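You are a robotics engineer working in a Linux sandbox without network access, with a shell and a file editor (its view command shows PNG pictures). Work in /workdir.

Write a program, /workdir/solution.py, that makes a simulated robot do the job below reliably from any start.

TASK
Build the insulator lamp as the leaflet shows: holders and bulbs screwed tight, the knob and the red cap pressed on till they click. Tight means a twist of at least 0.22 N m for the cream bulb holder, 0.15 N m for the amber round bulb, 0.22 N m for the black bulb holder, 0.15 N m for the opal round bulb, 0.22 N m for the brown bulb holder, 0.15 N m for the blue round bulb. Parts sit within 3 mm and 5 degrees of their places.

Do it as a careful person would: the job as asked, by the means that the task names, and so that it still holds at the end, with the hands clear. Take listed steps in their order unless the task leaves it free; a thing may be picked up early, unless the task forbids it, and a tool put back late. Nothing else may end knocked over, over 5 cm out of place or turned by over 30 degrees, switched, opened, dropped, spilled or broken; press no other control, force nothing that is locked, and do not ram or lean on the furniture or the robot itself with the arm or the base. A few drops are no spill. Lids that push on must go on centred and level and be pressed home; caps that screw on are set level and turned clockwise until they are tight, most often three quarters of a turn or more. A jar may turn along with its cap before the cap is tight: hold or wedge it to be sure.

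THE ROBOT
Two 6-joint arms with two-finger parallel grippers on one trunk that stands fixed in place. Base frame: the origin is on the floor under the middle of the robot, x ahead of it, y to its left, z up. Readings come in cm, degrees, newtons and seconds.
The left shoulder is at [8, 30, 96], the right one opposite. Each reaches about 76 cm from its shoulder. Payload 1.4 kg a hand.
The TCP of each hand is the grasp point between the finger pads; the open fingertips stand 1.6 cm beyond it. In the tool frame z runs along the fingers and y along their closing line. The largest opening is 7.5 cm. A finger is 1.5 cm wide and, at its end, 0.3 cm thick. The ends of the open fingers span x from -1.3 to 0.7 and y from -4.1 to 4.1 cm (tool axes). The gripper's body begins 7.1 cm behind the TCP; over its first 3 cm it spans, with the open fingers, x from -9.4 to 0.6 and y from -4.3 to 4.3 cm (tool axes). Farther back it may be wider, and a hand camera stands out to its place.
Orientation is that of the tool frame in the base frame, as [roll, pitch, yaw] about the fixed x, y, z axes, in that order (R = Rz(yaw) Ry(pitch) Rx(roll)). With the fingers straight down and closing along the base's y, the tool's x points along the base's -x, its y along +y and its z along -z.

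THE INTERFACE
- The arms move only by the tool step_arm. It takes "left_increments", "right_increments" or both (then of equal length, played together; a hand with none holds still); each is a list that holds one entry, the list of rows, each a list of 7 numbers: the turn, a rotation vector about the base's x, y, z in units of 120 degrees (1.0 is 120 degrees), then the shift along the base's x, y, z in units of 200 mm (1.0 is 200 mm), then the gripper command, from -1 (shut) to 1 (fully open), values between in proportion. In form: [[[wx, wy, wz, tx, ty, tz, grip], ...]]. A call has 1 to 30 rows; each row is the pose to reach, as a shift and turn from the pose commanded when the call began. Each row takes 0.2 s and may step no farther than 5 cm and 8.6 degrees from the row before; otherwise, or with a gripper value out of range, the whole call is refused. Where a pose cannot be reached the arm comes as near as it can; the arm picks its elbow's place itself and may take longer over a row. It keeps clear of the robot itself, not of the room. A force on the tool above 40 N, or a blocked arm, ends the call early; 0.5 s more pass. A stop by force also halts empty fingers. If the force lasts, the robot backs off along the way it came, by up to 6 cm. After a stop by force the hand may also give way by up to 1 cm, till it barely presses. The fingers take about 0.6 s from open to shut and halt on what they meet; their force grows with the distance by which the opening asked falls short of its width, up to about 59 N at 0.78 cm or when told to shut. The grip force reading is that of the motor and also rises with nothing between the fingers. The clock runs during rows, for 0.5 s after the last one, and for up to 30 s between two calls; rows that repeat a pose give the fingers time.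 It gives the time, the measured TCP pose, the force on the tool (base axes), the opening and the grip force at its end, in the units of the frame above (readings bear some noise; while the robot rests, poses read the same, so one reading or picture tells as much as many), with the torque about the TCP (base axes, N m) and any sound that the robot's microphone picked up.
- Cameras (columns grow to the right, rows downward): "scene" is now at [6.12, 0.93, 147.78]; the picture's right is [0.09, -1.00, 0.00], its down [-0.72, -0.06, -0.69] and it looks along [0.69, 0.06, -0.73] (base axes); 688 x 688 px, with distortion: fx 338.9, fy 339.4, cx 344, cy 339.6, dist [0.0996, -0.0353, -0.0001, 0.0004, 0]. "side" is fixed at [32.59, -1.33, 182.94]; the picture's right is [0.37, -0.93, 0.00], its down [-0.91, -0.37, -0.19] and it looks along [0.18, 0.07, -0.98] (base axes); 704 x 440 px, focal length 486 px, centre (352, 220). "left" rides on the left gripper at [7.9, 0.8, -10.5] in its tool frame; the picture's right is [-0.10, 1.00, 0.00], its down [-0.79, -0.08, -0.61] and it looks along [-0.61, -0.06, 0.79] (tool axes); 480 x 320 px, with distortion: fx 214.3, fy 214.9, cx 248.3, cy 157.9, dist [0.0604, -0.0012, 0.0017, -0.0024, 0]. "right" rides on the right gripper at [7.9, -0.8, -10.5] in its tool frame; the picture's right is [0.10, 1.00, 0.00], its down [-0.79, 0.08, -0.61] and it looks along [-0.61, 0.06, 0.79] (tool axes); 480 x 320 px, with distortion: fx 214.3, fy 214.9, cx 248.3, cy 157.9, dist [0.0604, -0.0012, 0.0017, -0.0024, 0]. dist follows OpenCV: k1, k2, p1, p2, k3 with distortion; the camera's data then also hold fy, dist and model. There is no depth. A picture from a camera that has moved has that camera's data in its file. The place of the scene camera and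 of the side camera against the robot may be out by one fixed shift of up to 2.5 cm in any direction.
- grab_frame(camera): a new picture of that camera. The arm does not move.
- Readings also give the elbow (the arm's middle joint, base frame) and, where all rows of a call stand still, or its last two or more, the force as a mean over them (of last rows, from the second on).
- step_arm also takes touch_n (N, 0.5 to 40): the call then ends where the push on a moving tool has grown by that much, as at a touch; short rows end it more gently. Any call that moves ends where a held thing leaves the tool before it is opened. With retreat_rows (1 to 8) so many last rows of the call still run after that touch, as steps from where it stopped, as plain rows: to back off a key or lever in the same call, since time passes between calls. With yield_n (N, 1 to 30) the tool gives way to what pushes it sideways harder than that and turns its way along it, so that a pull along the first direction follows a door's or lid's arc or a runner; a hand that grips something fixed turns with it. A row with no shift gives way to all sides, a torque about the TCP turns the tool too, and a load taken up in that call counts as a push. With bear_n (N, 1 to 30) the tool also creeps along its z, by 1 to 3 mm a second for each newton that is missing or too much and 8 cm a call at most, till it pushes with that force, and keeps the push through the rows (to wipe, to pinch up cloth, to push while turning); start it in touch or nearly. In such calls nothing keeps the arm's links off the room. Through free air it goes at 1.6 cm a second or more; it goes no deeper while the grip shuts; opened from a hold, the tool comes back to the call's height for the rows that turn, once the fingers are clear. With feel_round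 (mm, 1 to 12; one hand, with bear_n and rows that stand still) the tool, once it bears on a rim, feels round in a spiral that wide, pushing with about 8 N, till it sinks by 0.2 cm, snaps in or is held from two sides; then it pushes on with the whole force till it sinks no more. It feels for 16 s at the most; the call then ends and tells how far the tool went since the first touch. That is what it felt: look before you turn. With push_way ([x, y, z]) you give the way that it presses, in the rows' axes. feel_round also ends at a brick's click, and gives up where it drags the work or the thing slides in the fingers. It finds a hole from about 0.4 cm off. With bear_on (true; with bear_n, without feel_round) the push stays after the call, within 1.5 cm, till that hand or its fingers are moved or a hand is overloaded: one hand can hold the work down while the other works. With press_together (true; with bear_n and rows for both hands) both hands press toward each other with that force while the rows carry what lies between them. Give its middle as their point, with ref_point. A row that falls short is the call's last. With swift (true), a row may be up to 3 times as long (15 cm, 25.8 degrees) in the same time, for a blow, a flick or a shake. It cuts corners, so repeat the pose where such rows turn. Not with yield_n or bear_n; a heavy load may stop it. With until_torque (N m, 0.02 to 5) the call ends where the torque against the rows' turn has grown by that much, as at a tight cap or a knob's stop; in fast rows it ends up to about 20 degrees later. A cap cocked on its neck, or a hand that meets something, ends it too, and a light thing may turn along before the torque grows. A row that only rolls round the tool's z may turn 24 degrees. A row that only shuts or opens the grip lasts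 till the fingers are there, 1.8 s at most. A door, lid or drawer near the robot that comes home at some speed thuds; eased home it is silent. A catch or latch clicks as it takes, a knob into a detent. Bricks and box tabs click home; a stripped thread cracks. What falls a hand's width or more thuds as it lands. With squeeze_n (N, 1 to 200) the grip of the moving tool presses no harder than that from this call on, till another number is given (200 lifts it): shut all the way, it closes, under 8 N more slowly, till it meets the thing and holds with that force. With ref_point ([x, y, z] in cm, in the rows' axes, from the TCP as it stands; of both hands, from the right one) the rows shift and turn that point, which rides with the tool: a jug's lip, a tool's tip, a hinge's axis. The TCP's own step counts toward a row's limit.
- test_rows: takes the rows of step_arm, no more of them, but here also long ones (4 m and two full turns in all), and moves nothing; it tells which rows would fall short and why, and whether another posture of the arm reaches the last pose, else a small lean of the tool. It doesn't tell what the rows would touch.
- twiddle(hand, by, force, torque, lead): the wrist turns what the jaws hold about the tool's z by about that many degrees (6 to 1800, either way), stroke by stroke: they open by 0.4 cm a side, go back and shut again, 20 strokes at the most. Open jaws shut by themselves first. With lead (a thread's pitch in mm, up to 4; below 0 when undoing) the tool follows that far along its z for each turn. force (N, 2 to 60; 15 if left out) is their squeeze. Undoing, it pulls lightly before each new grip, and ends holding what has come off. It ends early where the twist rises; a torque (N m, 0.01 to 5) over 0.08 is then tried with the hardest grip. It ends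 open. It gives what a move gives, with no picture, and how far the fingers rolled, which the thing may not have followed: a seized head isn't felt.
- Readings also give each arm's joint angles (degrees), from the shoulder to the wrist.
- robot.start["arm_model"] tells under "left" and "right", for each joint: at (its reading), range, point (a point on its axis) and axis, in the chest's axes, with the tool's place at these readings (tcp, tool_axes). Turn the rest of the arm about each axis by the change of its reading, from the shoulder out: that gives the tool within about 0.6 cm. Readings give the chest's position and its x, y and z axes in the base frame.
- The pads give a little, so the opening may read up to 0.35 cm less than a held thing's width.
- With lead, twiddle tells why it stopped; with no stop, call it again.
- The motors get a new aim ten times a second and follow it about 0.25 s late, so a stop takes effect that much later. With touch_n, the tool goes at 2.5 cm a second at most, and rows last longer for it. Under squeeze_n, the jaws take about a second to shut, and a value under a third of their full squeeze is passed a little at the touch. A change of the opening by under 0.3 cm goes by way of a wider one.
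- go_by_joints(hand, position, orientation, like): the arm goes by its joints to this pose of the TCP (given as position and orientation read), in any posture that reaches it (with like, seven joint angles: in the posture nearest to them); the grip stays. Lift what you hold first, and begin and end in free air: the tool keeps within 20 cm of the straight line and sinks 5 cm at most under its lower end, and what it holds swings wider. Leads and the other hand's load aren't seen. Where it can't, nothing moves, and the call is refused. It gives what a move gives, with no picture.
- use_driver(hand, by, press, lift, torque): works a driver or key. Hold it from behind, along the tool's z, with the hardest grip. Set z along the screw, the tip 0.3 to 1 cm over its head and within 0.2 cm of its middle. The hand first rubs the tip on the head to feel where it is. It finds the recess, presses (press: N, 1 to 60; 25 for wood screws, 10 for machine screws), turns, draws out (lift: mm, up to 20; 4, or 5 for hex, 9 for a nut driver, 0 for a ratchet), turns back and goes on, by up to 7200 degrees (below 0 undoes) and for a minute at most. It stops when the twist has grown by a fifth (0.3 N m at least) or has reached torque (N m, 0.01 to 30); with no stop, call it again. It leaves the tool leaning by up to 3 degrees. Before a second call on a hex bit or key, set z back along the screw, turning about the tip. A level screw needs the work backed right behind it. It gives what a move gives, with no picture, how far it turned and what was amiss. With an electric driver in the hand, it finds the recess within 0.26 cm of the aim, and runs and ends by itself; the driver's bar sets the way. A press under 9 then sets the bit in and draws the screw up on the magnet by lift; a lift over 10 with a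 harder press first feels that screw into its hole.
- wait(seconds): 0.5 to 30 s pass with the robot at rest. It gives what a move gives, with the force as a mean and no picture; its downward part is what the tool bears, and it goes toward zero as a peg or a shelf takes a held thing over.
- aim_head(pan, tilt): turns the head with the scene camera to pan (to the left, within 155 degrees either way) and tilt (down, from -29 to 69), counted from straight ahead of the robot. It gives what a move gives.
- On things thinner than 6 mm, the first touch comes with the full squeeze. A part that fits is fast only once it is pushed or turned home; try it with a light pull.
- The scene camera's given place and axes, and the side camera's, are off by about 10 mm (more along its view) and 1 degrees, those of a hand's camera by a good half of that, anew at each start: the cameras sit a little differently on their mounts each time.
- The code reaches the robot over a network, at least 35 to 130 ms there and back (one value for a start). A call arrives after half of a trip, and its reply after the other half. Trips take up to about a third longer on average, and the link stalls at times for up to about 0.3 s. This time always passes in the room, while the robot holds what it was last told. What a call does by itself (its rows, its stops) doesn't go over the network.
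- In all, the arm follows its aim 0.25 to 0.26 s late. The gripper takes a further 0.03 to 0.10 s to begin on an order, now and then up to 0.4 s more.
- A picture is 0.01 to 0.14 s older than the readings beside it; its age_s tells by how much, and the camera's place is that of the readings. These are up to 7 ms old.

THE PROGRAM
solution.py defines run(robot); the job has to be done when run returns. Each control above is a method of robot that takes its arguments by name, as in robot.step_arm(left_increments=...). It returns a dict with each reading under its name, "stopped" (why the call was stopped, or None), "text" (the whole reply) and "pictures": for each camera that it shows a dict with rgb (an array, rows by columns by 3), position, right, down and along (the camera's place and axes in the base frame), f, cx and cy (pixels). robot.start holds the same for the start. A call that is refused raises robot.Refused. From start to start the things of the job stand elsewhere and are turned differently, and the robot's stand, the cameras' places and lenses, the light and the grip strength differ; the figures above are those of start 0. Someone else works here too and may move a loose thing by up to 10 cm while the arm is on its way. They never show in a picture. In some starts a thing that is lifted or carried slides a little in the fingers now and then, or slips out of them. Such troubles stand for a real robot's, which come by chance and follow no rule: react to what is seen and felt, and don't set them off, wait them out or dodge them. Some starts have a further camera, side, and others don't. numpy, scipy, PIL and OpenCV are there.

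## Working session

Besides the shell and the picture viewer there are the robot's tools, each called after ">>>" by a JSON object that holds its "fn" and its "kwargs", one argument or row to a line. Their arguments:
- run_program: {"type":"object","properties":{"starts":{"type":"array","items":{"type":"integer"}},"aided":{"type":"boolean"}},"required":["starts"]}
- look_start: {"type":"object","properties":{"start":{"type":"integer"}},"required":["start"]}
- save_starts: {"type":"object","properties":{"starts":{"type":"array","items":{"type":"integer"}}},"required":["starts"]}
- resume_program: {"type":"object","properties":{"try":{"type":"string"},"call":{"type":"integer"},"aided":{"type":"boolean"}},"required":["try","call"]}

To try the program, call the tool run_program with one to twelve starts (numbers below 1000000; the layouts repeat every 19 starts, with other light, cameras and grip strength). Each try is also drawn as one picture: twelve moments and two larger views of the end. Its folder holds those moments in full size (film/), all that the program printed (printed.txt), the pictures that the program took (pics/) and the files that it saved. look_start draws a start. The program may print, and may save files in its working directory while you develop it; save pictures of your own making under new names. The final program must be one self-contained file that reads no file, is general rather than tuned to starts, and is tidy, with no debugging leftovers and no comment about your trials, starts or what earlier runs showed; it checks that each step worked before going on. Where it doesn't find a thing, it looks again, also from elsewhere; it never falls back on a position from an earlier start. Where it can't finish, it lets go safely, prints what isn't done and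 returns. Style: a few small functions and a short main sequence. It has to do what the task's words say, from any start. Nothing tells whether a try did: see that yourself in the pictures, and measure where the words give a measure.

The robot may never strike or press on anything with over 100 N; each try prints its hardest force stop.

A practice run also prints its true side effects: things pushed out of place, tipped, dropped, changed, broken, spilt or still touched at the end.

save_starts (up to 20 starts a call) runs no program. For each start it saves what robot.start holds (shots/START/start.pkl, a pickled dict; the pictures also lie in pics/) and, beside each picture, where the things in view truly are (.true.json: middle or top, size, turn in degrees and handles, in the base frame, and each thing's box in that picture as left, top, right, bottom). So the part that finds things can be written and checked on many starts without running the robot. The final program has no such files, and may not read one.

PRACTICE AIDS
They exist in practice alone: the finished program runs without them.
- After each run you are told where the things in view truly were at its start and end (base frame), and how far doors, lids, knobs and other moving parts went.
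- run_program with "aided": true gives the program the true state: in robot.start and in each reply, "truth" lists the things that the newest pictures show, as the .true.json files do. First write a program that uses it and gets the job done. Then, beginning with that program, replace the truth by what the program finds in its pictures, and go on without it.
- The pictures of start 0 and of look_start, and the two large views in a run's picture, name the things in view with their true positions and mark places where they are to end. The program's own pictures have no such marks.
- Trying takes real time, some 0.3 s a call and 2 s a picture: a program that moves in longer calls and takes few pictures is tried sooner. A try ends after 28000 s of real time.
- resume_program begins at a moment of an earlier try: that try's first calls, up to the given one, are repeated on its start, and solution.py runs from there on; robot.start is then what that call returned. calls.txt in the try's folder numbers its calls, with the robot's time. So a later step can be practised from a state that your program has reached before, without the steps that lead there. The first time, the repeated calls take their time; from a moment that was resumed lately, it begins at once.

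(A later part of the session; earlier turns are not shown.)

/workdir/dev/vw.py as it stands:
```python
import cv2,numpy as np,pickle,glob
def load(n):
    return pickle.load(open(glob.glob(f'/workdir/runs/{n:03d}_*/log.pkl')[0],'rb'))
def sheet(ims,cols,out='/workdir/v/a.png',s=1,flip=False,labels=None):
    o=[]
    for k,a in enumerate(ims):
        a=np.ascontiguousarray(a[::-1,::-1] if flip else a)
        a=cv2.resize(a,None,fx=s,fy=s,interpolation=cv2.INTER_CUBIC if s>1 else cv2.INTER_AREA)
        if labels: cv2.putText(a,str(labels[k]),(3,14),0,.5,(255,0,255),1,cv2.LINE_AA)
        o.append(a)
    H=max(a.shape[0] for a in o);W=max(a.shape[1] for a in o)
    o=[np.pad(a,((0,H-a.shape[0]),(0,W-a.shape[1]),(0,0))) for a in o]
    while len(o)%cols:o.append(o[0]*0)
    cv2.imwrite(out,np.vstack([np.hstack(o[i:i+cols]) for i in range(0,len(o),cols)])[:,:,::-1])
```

```bash
cd /workdir && cat dev/fit0.py && cat dev/t6.py
```

```text
from cam import *
from scipy.optimize import least_squares
N=40
A=np.arange(N)*2*np.pi/N; RING=np.c_[np.cos(A),np.sin(A)]
def lathe(prof):
    return np.vstack([np.c_[RING*r,np.full(N,z)] for r,z in prof])
def arc(r0,z0,a,b,angs): return [(r0+a*np.cos(np.radians(t)),z0+b*np.sin(np.radians(t))) for t in angs]
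G=dict(cupR=2.3,cupZ=.75,cupH=.56,insR=2.2,insA=.6,insB=.7,insH=.58,slR=1.1,slH=.6,coR=1.3,coH=.6,hoR=1.9,hoB=1.35,hoZ=1.1,hoH=1.45,buR=2.25,buZ=5.35,buC=1.33,
       bL=15.5,bW=6,bT=3.3,bB=.3,rx=2,ry=10.5,r0=9.5,r1=14.9,r2=12.5,rR=.5,px=-3.3,py=5,qx=-3.3,qy=-5,pR=.45,pH=1.,pD=1.1,qR=.3,qH=1.2,knR=1.3,knH=1.8,caR=.9,caH=1.5)
def lobes(kind,g):
    "list of (points, flat)"
    if kind=='cup': return [(lathe([(g['cupR']-.1,0),(g['cupR'],.2),(g['cupR'],g['cupZ']-.1),(g['cupR']-.15,g['cupZ']+.12),(.7,1.2)]),0),(lathe([(g['cupH'],1.2)]),1)]
    if kind=='insulator':
        a,b=g['insA'],g['insB']; t=range(-90,91,15)
        return [(lathe(arc(g['insR']-a,b,a,b,t)),0),(lathe(arc(g['insR']-a,3.6-b,a,b,t)),0),(lathe([(g['insH'],3.6)]),1)]
    if kind=='sleeve': return [(lathe([(g['slR'],0),(g['slR'],2.77)]),0),(lathe([(g['slH'],2.8)]),1)]
    if kind=='collar': return [(lathe([(g['coR'],0),(g['coR'],1.35)]),0),(lathe([(g['coH'],1.4)]),1)]
    if kind=='holder': return [(lathe([(g['hoB'],0),(g['hoR']-.2,g['hoZ']*.45),(g['hoR'],g['hoZ']),(g['hoR'],4.95)]),0),(lathe([(g['hoH'],5)]),1)]
    if kind=='bulb': return [(lathe([(.5,0),(1.1,.4),(g['buC'],.75),(g['buC'],2.5)]),0),(lathe([(1.35,2.5),(1.95,4.2)]),2),(lathe(arc(0,g['buZ'],g['buR'],g['buR'],range(-80,90,8))),0)]
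    if kind=='knob': return [(lathe([(g['knR'],0),(g['knR'],g['knH']-.3),(g['knR']-.3,g['knH'])]),0)]
    if kind=='cap': return [(lathe([(g['caR'],0),(g['caR'],g['caH']-.25),(g['caR']-.2,g['caH'])]),0)]
    if kind=='base':
        T=g['bT']; W,Lh=g['bW'],g['bL']
        c=np.array([(W,Lh),(-W,Lh),(-W,-Lh),(W,-Lh)])
        out=[(np.vstack([np.c_[c,[g['bB']]*4],np.c_[c,[T]*4]]),3)]
        for y,h in ((g['ry'],g['r0']),(0,g['r1']),(-g['ry'],g['r2'])):
            out.append((lathe([(g['rR'],T),(g['rR'],h-1.4),(g['rR']-.03,h-.15),(g['rR']-.15,h)])+[g['rx'],y,0],0))
        out.append((lathe([(g['pD'],T),(g['pD'],T+.15)])+[g['px'],g['py'],0],0))
        out.append((lathe([(g['pR'],T+.15),(g['pR'],T+g['pH']-.15),(g['pR']-.15,T+g['pH'])])+[g['px'],g['py'],0],0))
        out.append((lathe([(g['qR'],T+.2),(g['qR'],T+g['qH']-.1),(g['qR']-.1,T+g['qH'])])+[g['qx'],g['qy'],0],0))
        return out
def world(things,g):
    out=[]
    for k,(kind,x,y,yaw) in enumerate(things):
        R=rot(Z,yaw)
        out+=[(P@R.T+[x,y,74],f,k) for P,f in lobes(kind,g)]
    return out
def samples(cam,L,mask,step=3):
    "indices i,j,t into the stacked vertices + normals"
    H,W=cam.rgb.shape[:2]; S=[];polys=[];off=0
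    for P,f,k in L:
        c=(P-cam.p)@cam.R; o=off; off+=len(P)
        if c[:,2].max()<3 or (f!=3 and c[:,2].min()<2.5): polys.append(None); continue
        if f==3:
            n=(P-cam.p)@Rot.align_vectors([[0,0,1]],[(P.mean(0)-cam.p)/np.linalg.norm(P.mean(0)-cam.p)])[0].as_matrix().T
            n=n[:,:2]/np.maximum(n[:,2:],.1)
        else: n=c[:,:2]/c[:,2:]
        h=cv2.convexHull(n.astype(np.float32)*100,returnPoints=False)[:,0]
        a,b=h,np.roll(h,-1)
        ln=np.linalg.norm(n[a]-n[b],axis=1)*cam.K[0,0]; cum=np.r_[0,np.cumsum(ln)]
        s=np.arange(0,cum[-1],step if f!=3 else 2*step); e=np.searchsorted(cum,s,'right')-1; t=(s-cum[e])/ln[e]
        i,j=a[e],b[e]; Xs=P[i]+(P[j]-P[i])*t[:,None]; uv=cam.proj(Xs)
        polys.append((np.clip(uv,-2000,2000),np.linalg.norm(P.mean(0)-cam.p)))
        if f==2 or (f==1 and cam.p[2]<P[0,2]+.45*polys[-1][1]): continue
        tg=cam.proj(Xs+(P[j]-P[i])*.01)-uv; tg/=np.linalg.norm(tg,axis=1)[:,None]+1e-12
        ok=(uv[:,0]>4)&(uv[:,0]<W-5)&(uv[:,1]>4)&(uv[:,1]<H-5)&(((Xs-cam.p)@cam.R[:,2])>3)
        S.append(np.c_[i+o,j+o,t,tg[:,1],-tg[:,0],uv,np.full(len(t),len(polys)-1),np.linalg.norm(Xs-cam.p,axis=1),Xs][ok])
    S=np.vstack(S); u,v=np.round(S[:,5:7]).astype(int).T; vis=~mask[v,u]; li=S[:,7].astype(int)
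    body=np.array([k for P,f,k in L])[li]; flat=np.array([f for P,f,k in L])[li]
    cd=np.array([p[1] if p else 0 for p in polys])[li]
    for m,pl in enumerate(polys):
        if pl is None or L[m][1]==1 or len(pl[0])<3: continue
        im=np.zeros((H,W),np.uint8); q=[np.round(pl[0]).astype(np.int32)]; cv2.fillPoly(im,q,1); cv2.polylines(im,q,True,1,2)
        if L[m][1]==3: near=(body!=L[m][2])&(S[:,8]>pl[1])
        else: near=np.where(body==L[m][2],((pl[1]<cd)|(flat==3))&(flat!=1),pl[1]<S[:,8])
        vis&=~((im[v,u]>0)&near&(li!=m))
    return S[vis]
def prep(rgb):
    l=np.log(cv2.GaussianBlur(rgb.astype(np.float32),(0,0),.6)+25)
    m=l.mean(2,keepdims=True); return m+3*(l-m)
def profiles(I,uv,n,k):
    t=np.arange(-k-1,k+1.01,.5); tg=n[:,::-1]*[1,-1]; acc=0
    for s in (-1,0,1):
        q=(uv[:,None]+n[:,None]*t[None,:,None]+s*tg[:,None]).astype(np.float32)
        acc=acc+cv2.remap(I,q[...,0],q[...,1],cv2.INTER_CUBIC,borderMode=cv2.BORDER_REPLICATE)/3
    return t[2:-2],np.linalg.norm(acc[:,4:]-acc[:,:-4],axis=2)
def edges(I,uv,n,k):
    t,e=profiles(I,uv,n,k)
    pk=(e[:,1:-1]>=e[:,:-2])&(e[:,1:-1]>e[:,2:])
    sc=pk*e[:,1:-1]/(e[:,1:-1]+.25)*np.exp(-.5*(t[1:-1]/(.6*k))**2)
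    a=sc.argmax(1)+1; r=np.arange(len(a)); l,m,h=e[r,a-1],e[r,a],e[r,a+1]
    return t[a]+.25*np.clip((l-h)/np.minimum(l-2*m+h,-1e-6),-1,1), (sc.max(1)>0)*np.clip((m-.08)/.25,0,1)
def coarse(I,uv,n,k):
    gx=cv2.Sobel(I,-1,1,0)/8; gy=cv2.Sobel(I,-1,0,1)/8
    T=np.dstack([(gx*gx).sum(2),(gx*gy).sum(2),(gy*gy).sum(2)]); T=cv2.GaussianBlur(T,(0,0),1.)
    T=T/(T[...,:1]+T[...,2:]+.06**2); T=np.pad(T,((k,k),(k,k),(0,0)))
    sc=0
    for (u,v),(a,b) in zip(np.round(uv).astype(int),n):
        sc=sc+T[v:v+2*k+1,u:u+2*k+1]@np.array([a*a-.5*b*b,3*a*b,b*b-.5*a*a],np.float32)
    j,i=np.unravel_index(sc.argmax(),sc.shape); return np.array([i-k,j-k]),sc.max()/len(uv)
def moved(cam0,x):
    import copy; c=copy.copy(cam0); c.p=cam0.p+cam0.R@x[:3]; c.R=cam0.R@rot(x[3:6],1); return c
def fitcam(cam0,things,mask,g=G,x=None):
    I=prep(cam0.rgb); L=world(things,g)
    if x is None:
        x=np.zeros(6); S=samples(cam0,L,mask); d,sc=coarse(I,S[:,5:7],S[:,3:5],30)
        x[3:5]=np.degrees(np.array([d[1],-d[0]])/cam0.K[0,0])*.8
    for k in (9,7,6,5,4,3,2,2):
        S=samples(moved(cam0,x),L,mask); o,w=edges(I,S[:,5:7],S[:,3:5],k); tgt=S[:,5:7]+S[:,3:5]*o[:,None]
        f=lambda y:np.r_[w*((moved(cam0,y).proj(S[:,9:12])-tgt)*S[:,3:5]).sum(1),y/[1,1,1,2,2,2]*.5]
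        x=least_squares(f,x,loss='cauchy',f_scale=k/4,max_nfev=8).x
    r=f(x)[:-6]; return x,S,tgt,w,((abs(r)<.7)&(w>.5)).mean()
def things_of(truth,log0=None):
    return [(t['name'].split()[-1],t['centre'][0],t['centre'][1],t['yaw']+90 if 'base' in t['name'] else 0) for t in truth if t['tilt']<5]
def fingermask(pics):
    m=np.percentile(np.array([p.min(2).astype(float)-0 for p in pics]),75,axis=0)
    sat=np.percentile(np.array([p[...,0].astype(float)-p[...,2] for p in pics]),75,axis=0)
    k=(sat<14).astype(np.uint8); k[:110]=0
    k=cv2.morphologyEx(k,cv2.MORPH_OPEN,np.ones((3,3))); return cv2.dilate(k,np.ones((9,9)))>0
from t3 import *
M={(2,'left'):[-0.35,-0.33,0.37,0.02,-0.32,0.06],(2,'right'):[-0.31,0.34,0.28,-0.3,0.23,0.07],(17,'left'):[0.21,-0.08,0.38,-0.06,0.19,0.36],(17,'right'):[0.1,0.8,0.56,-0.89,0.24,0.05],(12,'left'):[-0.02,-0.2,0.87,-0.07,0.1,0.16],(12,'right'):[-0.89,0.07,0.41,0.08,-0.29,-0.1]}
V=[]
for k,((st,h),m) in enumerate(M.items()):
    L=pickle.load(open(f'../runs/005_start{st}/log.pkl','rb'))
    Q=[l for l in L if l['kind']=='pic' and l['cam']==h]
    op=np.median([l['pic']['rgb'] for l in Q if l['tag']=='cal'],axis=0).astype(np.uint8)
    for n,l in enumerate([l for l in Q if l['tag']=='jaw']):
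        cam=Cam(l['pic']); p,R=fk(h,qof(l['r'],h)); cam.p=(cam.p-p)@R; cam.R=R.T@cam.R
        if n==0: cam.rgb=op; print(cam.p,cam.R.ravel().round(4).tolist())
        V.append((k,cam,l['r'][h+'_width'],prep(cam.rgb)))
def outline(s):
    return np.array([[s[0],0,-4.],[s[1],0,s[2]],[s[3],0,s[4]],[s[3],s[5],s[4]],[s[6],s[7],s[8]],[s[9],s[10],-3.5]])
s0=np.array([-5,-.7,.7,.6,1.6,.3,.6,.75,-.8,.6,1.8])
T=[(i,t) for i,n in ((0,14),(1,5),(2,2),(3,8),(4,10)) for t in (np.arange(n)+.5)/n]
I_=np.array([i for i,t in T]); T_=np.array([t for i,t in T])[:,None]
def pts(th,v,dt=0):
    k,cam,w,_=v; o=outline(th[:11]); m=th[11+6*k:17+6*k]; P=o[I_]+(o[I_+1]-o[I_])*(T_+dt); P=P+[0,w/2,0]; P=np.vstack([P,P*[1,-1,1]])
    import copy; c=copy.copy(cam); c.p=cam.p+m[:3]; c.R=cam.R@rot(m[3:],1); return c.proj(P)
th0=np.r_[s0,np.ravel(list(M.values()))]; th=th0.copy(); sg=np.r_[[1.]*11,np.tile([.15]*3+[.2]*3,6)]
for k in (10,8,7,6,5,4,3,3,2,2):
    obs=[]
    for v in V:
        uv=pts(th,v); tg=pts(th,v,.01)-uv; tg/=np.linalg.norm(tg,axis=1)[:,None]; n=tg[:,::-1]*[1,-1]
        o,w=edges(v[3],uv,n,k)
        if v[2]<2: w=w*np.tile(I_>=3,2)
        obs.append((uv+n*o[:,None],n,w))
    f=lambda t:np.r_[np.concatenate([w*((pts(t,v)-g)*n).sum(1) for v,(g,n,w) in zip(V,obs)]),(t-th0)/sg]
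    th=least_squares(f,th,loss='soft_l1',f_scale=k/6,max_nfev=5).x
print(outline(th)); print(th[11:].reshape(6,6)); print(th0[11:].reshape(6,6)); print(np.median(abs(f(th))))
o=[]
for i in (0,6,22,25):
    im=cv2.resize(V[i][1].rgb,None,fx=3,fy=3,interpolation=cv2.INTER_CUBIC)
    for u,v in (pts(th,V[i])+.5)*3-.5: cv2.circle(im,(int(round(u)),int(round(v))),1,(255,0,0),-1)
    o.append(im[330:750,330:1200])
sheet(o,2)
```

```bash
cd /workdir && cat dev/t3.py && cat dev/t5.py && ls runs/005_start2 start0/pics && cat shots/0/pics/000_scene.true.json 2>/dev/null | head -60; ls shots/0 shots/0/*
```

```text
import os; os.environ['OMP_NUM_THREADS']='1'; os.environ['OPENBLAS_NUM_THREADS']='1'
from fit0 import *
from vw import *
import sys
cv2.setNumThreads(1)
_,g=pickle.load(open('D2.pkl','rb')); g['r2']=12.72; g['r1']=14.9
def qof(r,h):
    return ik(h,np.array(r[h+'_position']),Rot.from_euler('xyz',r[h+'_orientation'],degrees=True).as_matrix())
def frames(h,q):
    hd,q2,q4,q5,b,c=q; Rz=rot(Z,hd); o=np.array([6,30*SIDE[h],96.])
    p2=o+Rz@X*2; p3=p2+Rz@rot(Y,q2)@Z*26.4; p4=p3+Rz@rot(Y,q2+q4-13.8)@Z*25.22; R5=Rz@rot(Y,q2+q4+q5-180); p5=p4-R5@Z*7.4
    R=R5@rot(X,b)@rot(Z,c)@DOWN
    return np.array([o,p2,p3,p4,p5,p5]),np.array([Z,Rz@Y,Rz@Y,Rz@Y,R5@X,-R[:,2]]),p5-R@[-4.4,0,-16.63],R
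def grav(h,q):
    P,A,p,R=frames(h,q)
    com=[(P[1]+P[2])/2,(P[2]+P[3])/2,(P[3]+P[4])/2,P[4]+R@[1,0,8]]; m=[1.3,1.0,.45,.9]; first=[1,2,3,5]
    return np.array([sum(mm*9.81*np.cross((c-P[j])/100,-Z)@A[j] for c,mm,f in zip(com,m,first) if f>=j) for j in range(6)])
def predict(d,th):
    q=d['q']+th[:6]+th[6:12]*d['tau']
    p,R=fk(d['h'],q); return p+R@(d['mp']+th[12:15]),R@d['mR']@rot(th[15:18],1)
def delta(d,p,R): return np.r_[(p-d['cam'].p)@d['cam'].R,rotvec(d['cam'].R.T@R)]
PR=np.r_[[2.]*6,[.3]*3,[1]*3,[.5]*3,[.7]*3]
def fitmodel(D):
    f=lambda th:np.r_[np.concatenate([(delta(d,*predict(d,th))-d['x'])/[.15,.15,.15,.4,.4,.4] for d in D]),th/PR]
    return least_squares(f,np.zeros(18),loss='soft_l1').x
def score(d,x):
    S=samples(moved(d['cam'],x),world(d['th'],g),d['mask']); o,w=edges(prep(d['cam'].rgb),S[:,5:7],S[:,3:5],2)
    return (w*np.exp(-.5*(o/.6)**2)).mean()
def solve(d,xs):
    best=(-1,0)
    for x in xs:
        x=x.copy(); S=samples(moved(d['cam'],x),world(d['th'],g),d['mask'],5); s,sc=coarse(prep(d['cam'].rgb),S[:,5:7],S[:,3:5],20)
        x[3:5]+=np.degrees(np.array([s[1],-s[0]])/214)*.8
        x=fitcam(d['cam'],d['th'],d['mask'],g,x)[0]; s=score(d,x)
        if s>best[0]: best=(s,x)
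    d['s'],d['x']=best
if __name__=='__main__':
    h=sys.argv[1]; rng=np.random.default_rng(0)
    for st in (2,17,12):
        L=pickle.load(open(f'../runs/005_start{st}/log.pkl','rb')); Q=[l for l in L if l['kind']=='pic' and l['cam']==h and l['tag'][:3]=='cal']
        mask=fingermask([l['pic']['rgb'] for l in Q]); D=[]
        for l in Q:
            cam=Cam(l['pic']); q=qof(l['r'],h); p,R=fk(h,q)
            D.append(dict(h=h,cam=cam,th=things_of(l['truth']),mask=mask,q=q,tau=grav(h,q),mp=(cam.p-p)@R,mR=R.T@cam.R,tag=l['tag'],r=l['r']))
        for d in D[:12]: solve(d,[rng.normal(size=6)*[.5,.5,.5,1.5,1.5,1.5]*(k>0) for k in range(4)])
        th=fitmodel([d for d in D[:12] if d['s']>.45])
        for it in range(2):
            for d in D: solve(d,[delta(d,*predict(d,th))])
            th=fitmodel([d for d in D if d['s']>.45])
        E=np.array([delta(d,*predict(d,th))-d['x'] for d in D if d['s']>.45])
        print(st,h,len(E),'th',th,'\n   res',E.std(0),'med',np.median(abs(E),0)*1.48,'score',np.median([d['s'] for d in D]))
        pickle.dump((D,th),open(f'C{st}{h}.pkl','wb'))
from t3 import *
def predict2(d,th):
    q=d['q']+th[:6]+th[6:12]*d['tau']+th[21:27]*d['dir']
    p,R=fk(d['h'],q); return p+R@(d['mp']+th[12:15])+th[18:21],R@d['mR']@rot(th[15:18],1)
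for name,PR2 in (('all',np.r_[[3.]*6,[.3]*3,[1]*3,[.5]*3,[.7]*3,[3]*3,[.3]*6]),('nosag',np.r_[[3.]*6,[.001]*6,[.5]*3,[.7]*3,[3]*3,[.0001]*6])):
  for st in (2,17,12):
    for h in SIDE:
        D,_=pickle.load(open(f'C{st}{h}.pkl','rb'))
        prev=D[0]['q']
        for d in D: d['dir']=np.sign(d['q']-prev)*(d['tag']=='cal'); prev=d['q']
        D=[d for d in D if d['s']>.5]
        f=lambda th:np.r_[np.concatenate([(delta(d,*predict2(d,th))-d['x'])/[.08,.08,.08,.2,.2,.2] for d in D]),th/PR2]
        th=least_squares(f,np.zeros(27),loss='soft_l1').x
        E=np.array([delta(d,*predict2(d,th))-d['x'] for d in D])
        S=pickle.load(open(f'../shots/{st}/start.pkl','rb')); q0=qof(S,h)
        e0=fk(h,q0+th[:6]+th[6:12]*grav(h,q0))[0]+th[18:21]-fk(h,q0)[0]
        print(name,st,h,'off',th[:6],'mount',th[12:18],'t0',th[18:21],'e0',e0)
        if name=='all': print('      sag',th[6:12],'dir',th[21:])
        print('      res',np.median(abs(E),0)*1.48)
print(np.array([d['tau'] for d in D]).mean(0),np.array([d['tau'] for d in D]).std(0))
runs/005_start2:
calls.txt
dbg.txt
film
film.png
log.pkl
pics
printed.txt
solution.py

start0/pics:
000_left.json
000_left.png
000_right.json
000_right.png
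000_scene.json
000_scene.png
000_side.json
000_side.png
{"time_s": 0.0, "things": [{"name": "oak lamp base", "centre": [63.0, 10.0, 81.5], "size": [31.0, 12.0, 15.0], "yaw": -90.0, "tilt": 0, "foot_top_z": [74.0, 88.9], "box": [263, 329, 386, 393]}, {"name": "brass cup", "centre": [51.0, 30.6, 74.6], "size": [4.6, 4.6, 1.2], "yaw": -140.0, "tilt": 0, "foot_top_z": [74.0, 75.2], "box": [228, 396, 249, 414]}, {"name": "brown insulator", "centre": [67.3, 35.2, 75.8], "size": [4.4, 4.2, 3.6], "yaw": 162.0, "tilt": 0, "foot_top_z": [74.0, 77.6], "box": [229, 341, 248, 360]}, {"name": "brass cup", "centre": [69.5, 43.8, 74.6], "size": [4.6, 4.6, 1.2], "yaw": -47.0, "tilt": 0, "foot_top_z": [74.0, 75.2], "box": [203, 340, 221, 354]}, {"name": "white insulator", "centre": [49.6, 38.3, 75.8], "size": [4.4, 4.2, 3.6], "yaw": -20.0, "tilt": 0, "foot_top_z": [74.0, 77.6], "box": [202, 396, 215, 417]}, {"name": "steel collar", "centre": [58.7, 31.6, 74.7], "size": [2.6, 2.6, 1.4], "yaw": -174.0, "tilt": 0, "foot_top_z": [74.0, 75.4], "box": [238, 374, 249, 385]}, {"name": "green insulator", "centre": [44.6, 18.4, 75.8], "size": [4.4, 4.2, 3.6], "yaw": 46.0, "tilt": 0, "foot_top_z": [74.0, 77.6], "box": [270, 418, 292, 442]}, {"name": "brass cup", "centre": [52.2, 8.2, 74.6], "size": [4.6, 4.6, 1.2], "yaw": 177.0, "tilt": 0, "foot_top_z": [74.0, 75.2], "box": [320, 398, 339, 416]}, {"name": "copper sleeve", "centre": [43.1, -0.6, 75.4], "size": [2.2, 2.2, 2.8], "yaw": 101.0, "tilt": 0, "foot_top_z": [74.0, 76.8], "box": [359, 436, 370, 451]}, {"name": "white insulator", "centre": [59.0, 40.6, 75.8], "size": [4.4, 4.2, 3.6], "yaw": -106.0, "tilt": 0, "foot_top_z": [74.0, 77.6]}, {"name": "cream bulb holder", "centre": [42.8, -25.1, 76.5], "size": [3.8, 3.8, 5.0], "yaw": 86.0, "tilt": 0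, "foot_top_z": [74.0, 79.0], "box": [468, 437, 493, 463]}, {"name": "amber round bulb", "centre": [55.9, -28.5, 77.8], "size": [4.4, 4.5, 7.6], "yaw": -86.0, "tilt": 0, "foot_top_z": [74.0, 81.6], "box": [476, 384, 498, 409]}, {"name": "black bulb holder", "centre": [43.1, 4.6, 76.5], "size": [3.8, 3.8, 5.0], "yaw": 96.0, "tilt": 0, "foot_top_z": [74.0, 79.0], "box": [332, 425, 349, 450]}, {"name": "opal round bulb", "centre": [50.8, 0.9, 77.8], "size": [4.4, 4.5, 7.6], "yaw": -87.0, "tilt": 0, "foot_top_z": [74.0, 81.6], "box": [349, 393, 369, 418]}, {"name": "brown bulb holder", "centre": [51.2, -18.1, 76.5], "size": [3.8, 3.8, 5.0], "yaw": -125.0, "tilt": 0, "foot_top_z": [74.0, 79.0], "box": [431, 401, 451, 425]}, {"name": "blue round bulb", "centre": [75.2, -10.2, 77.8], "size": [4.4, 4.5, 7.6], "yaw": -70.0, "tilt": 0, "foot_top_z": [74.0, 81.6], "box": [395, 323, 413, 345]}]}shots/0/start.pkl

shots/0:
pics
start.pkl

shots/0/pics:
000_left.json
000_left.png
000_left.true.json
000_right.json
000_right.png
000_right.true.json
000_scene.json
000_scene.png
000_scene.true.json
000_side.json
000_side.png
000_side.true.json
```

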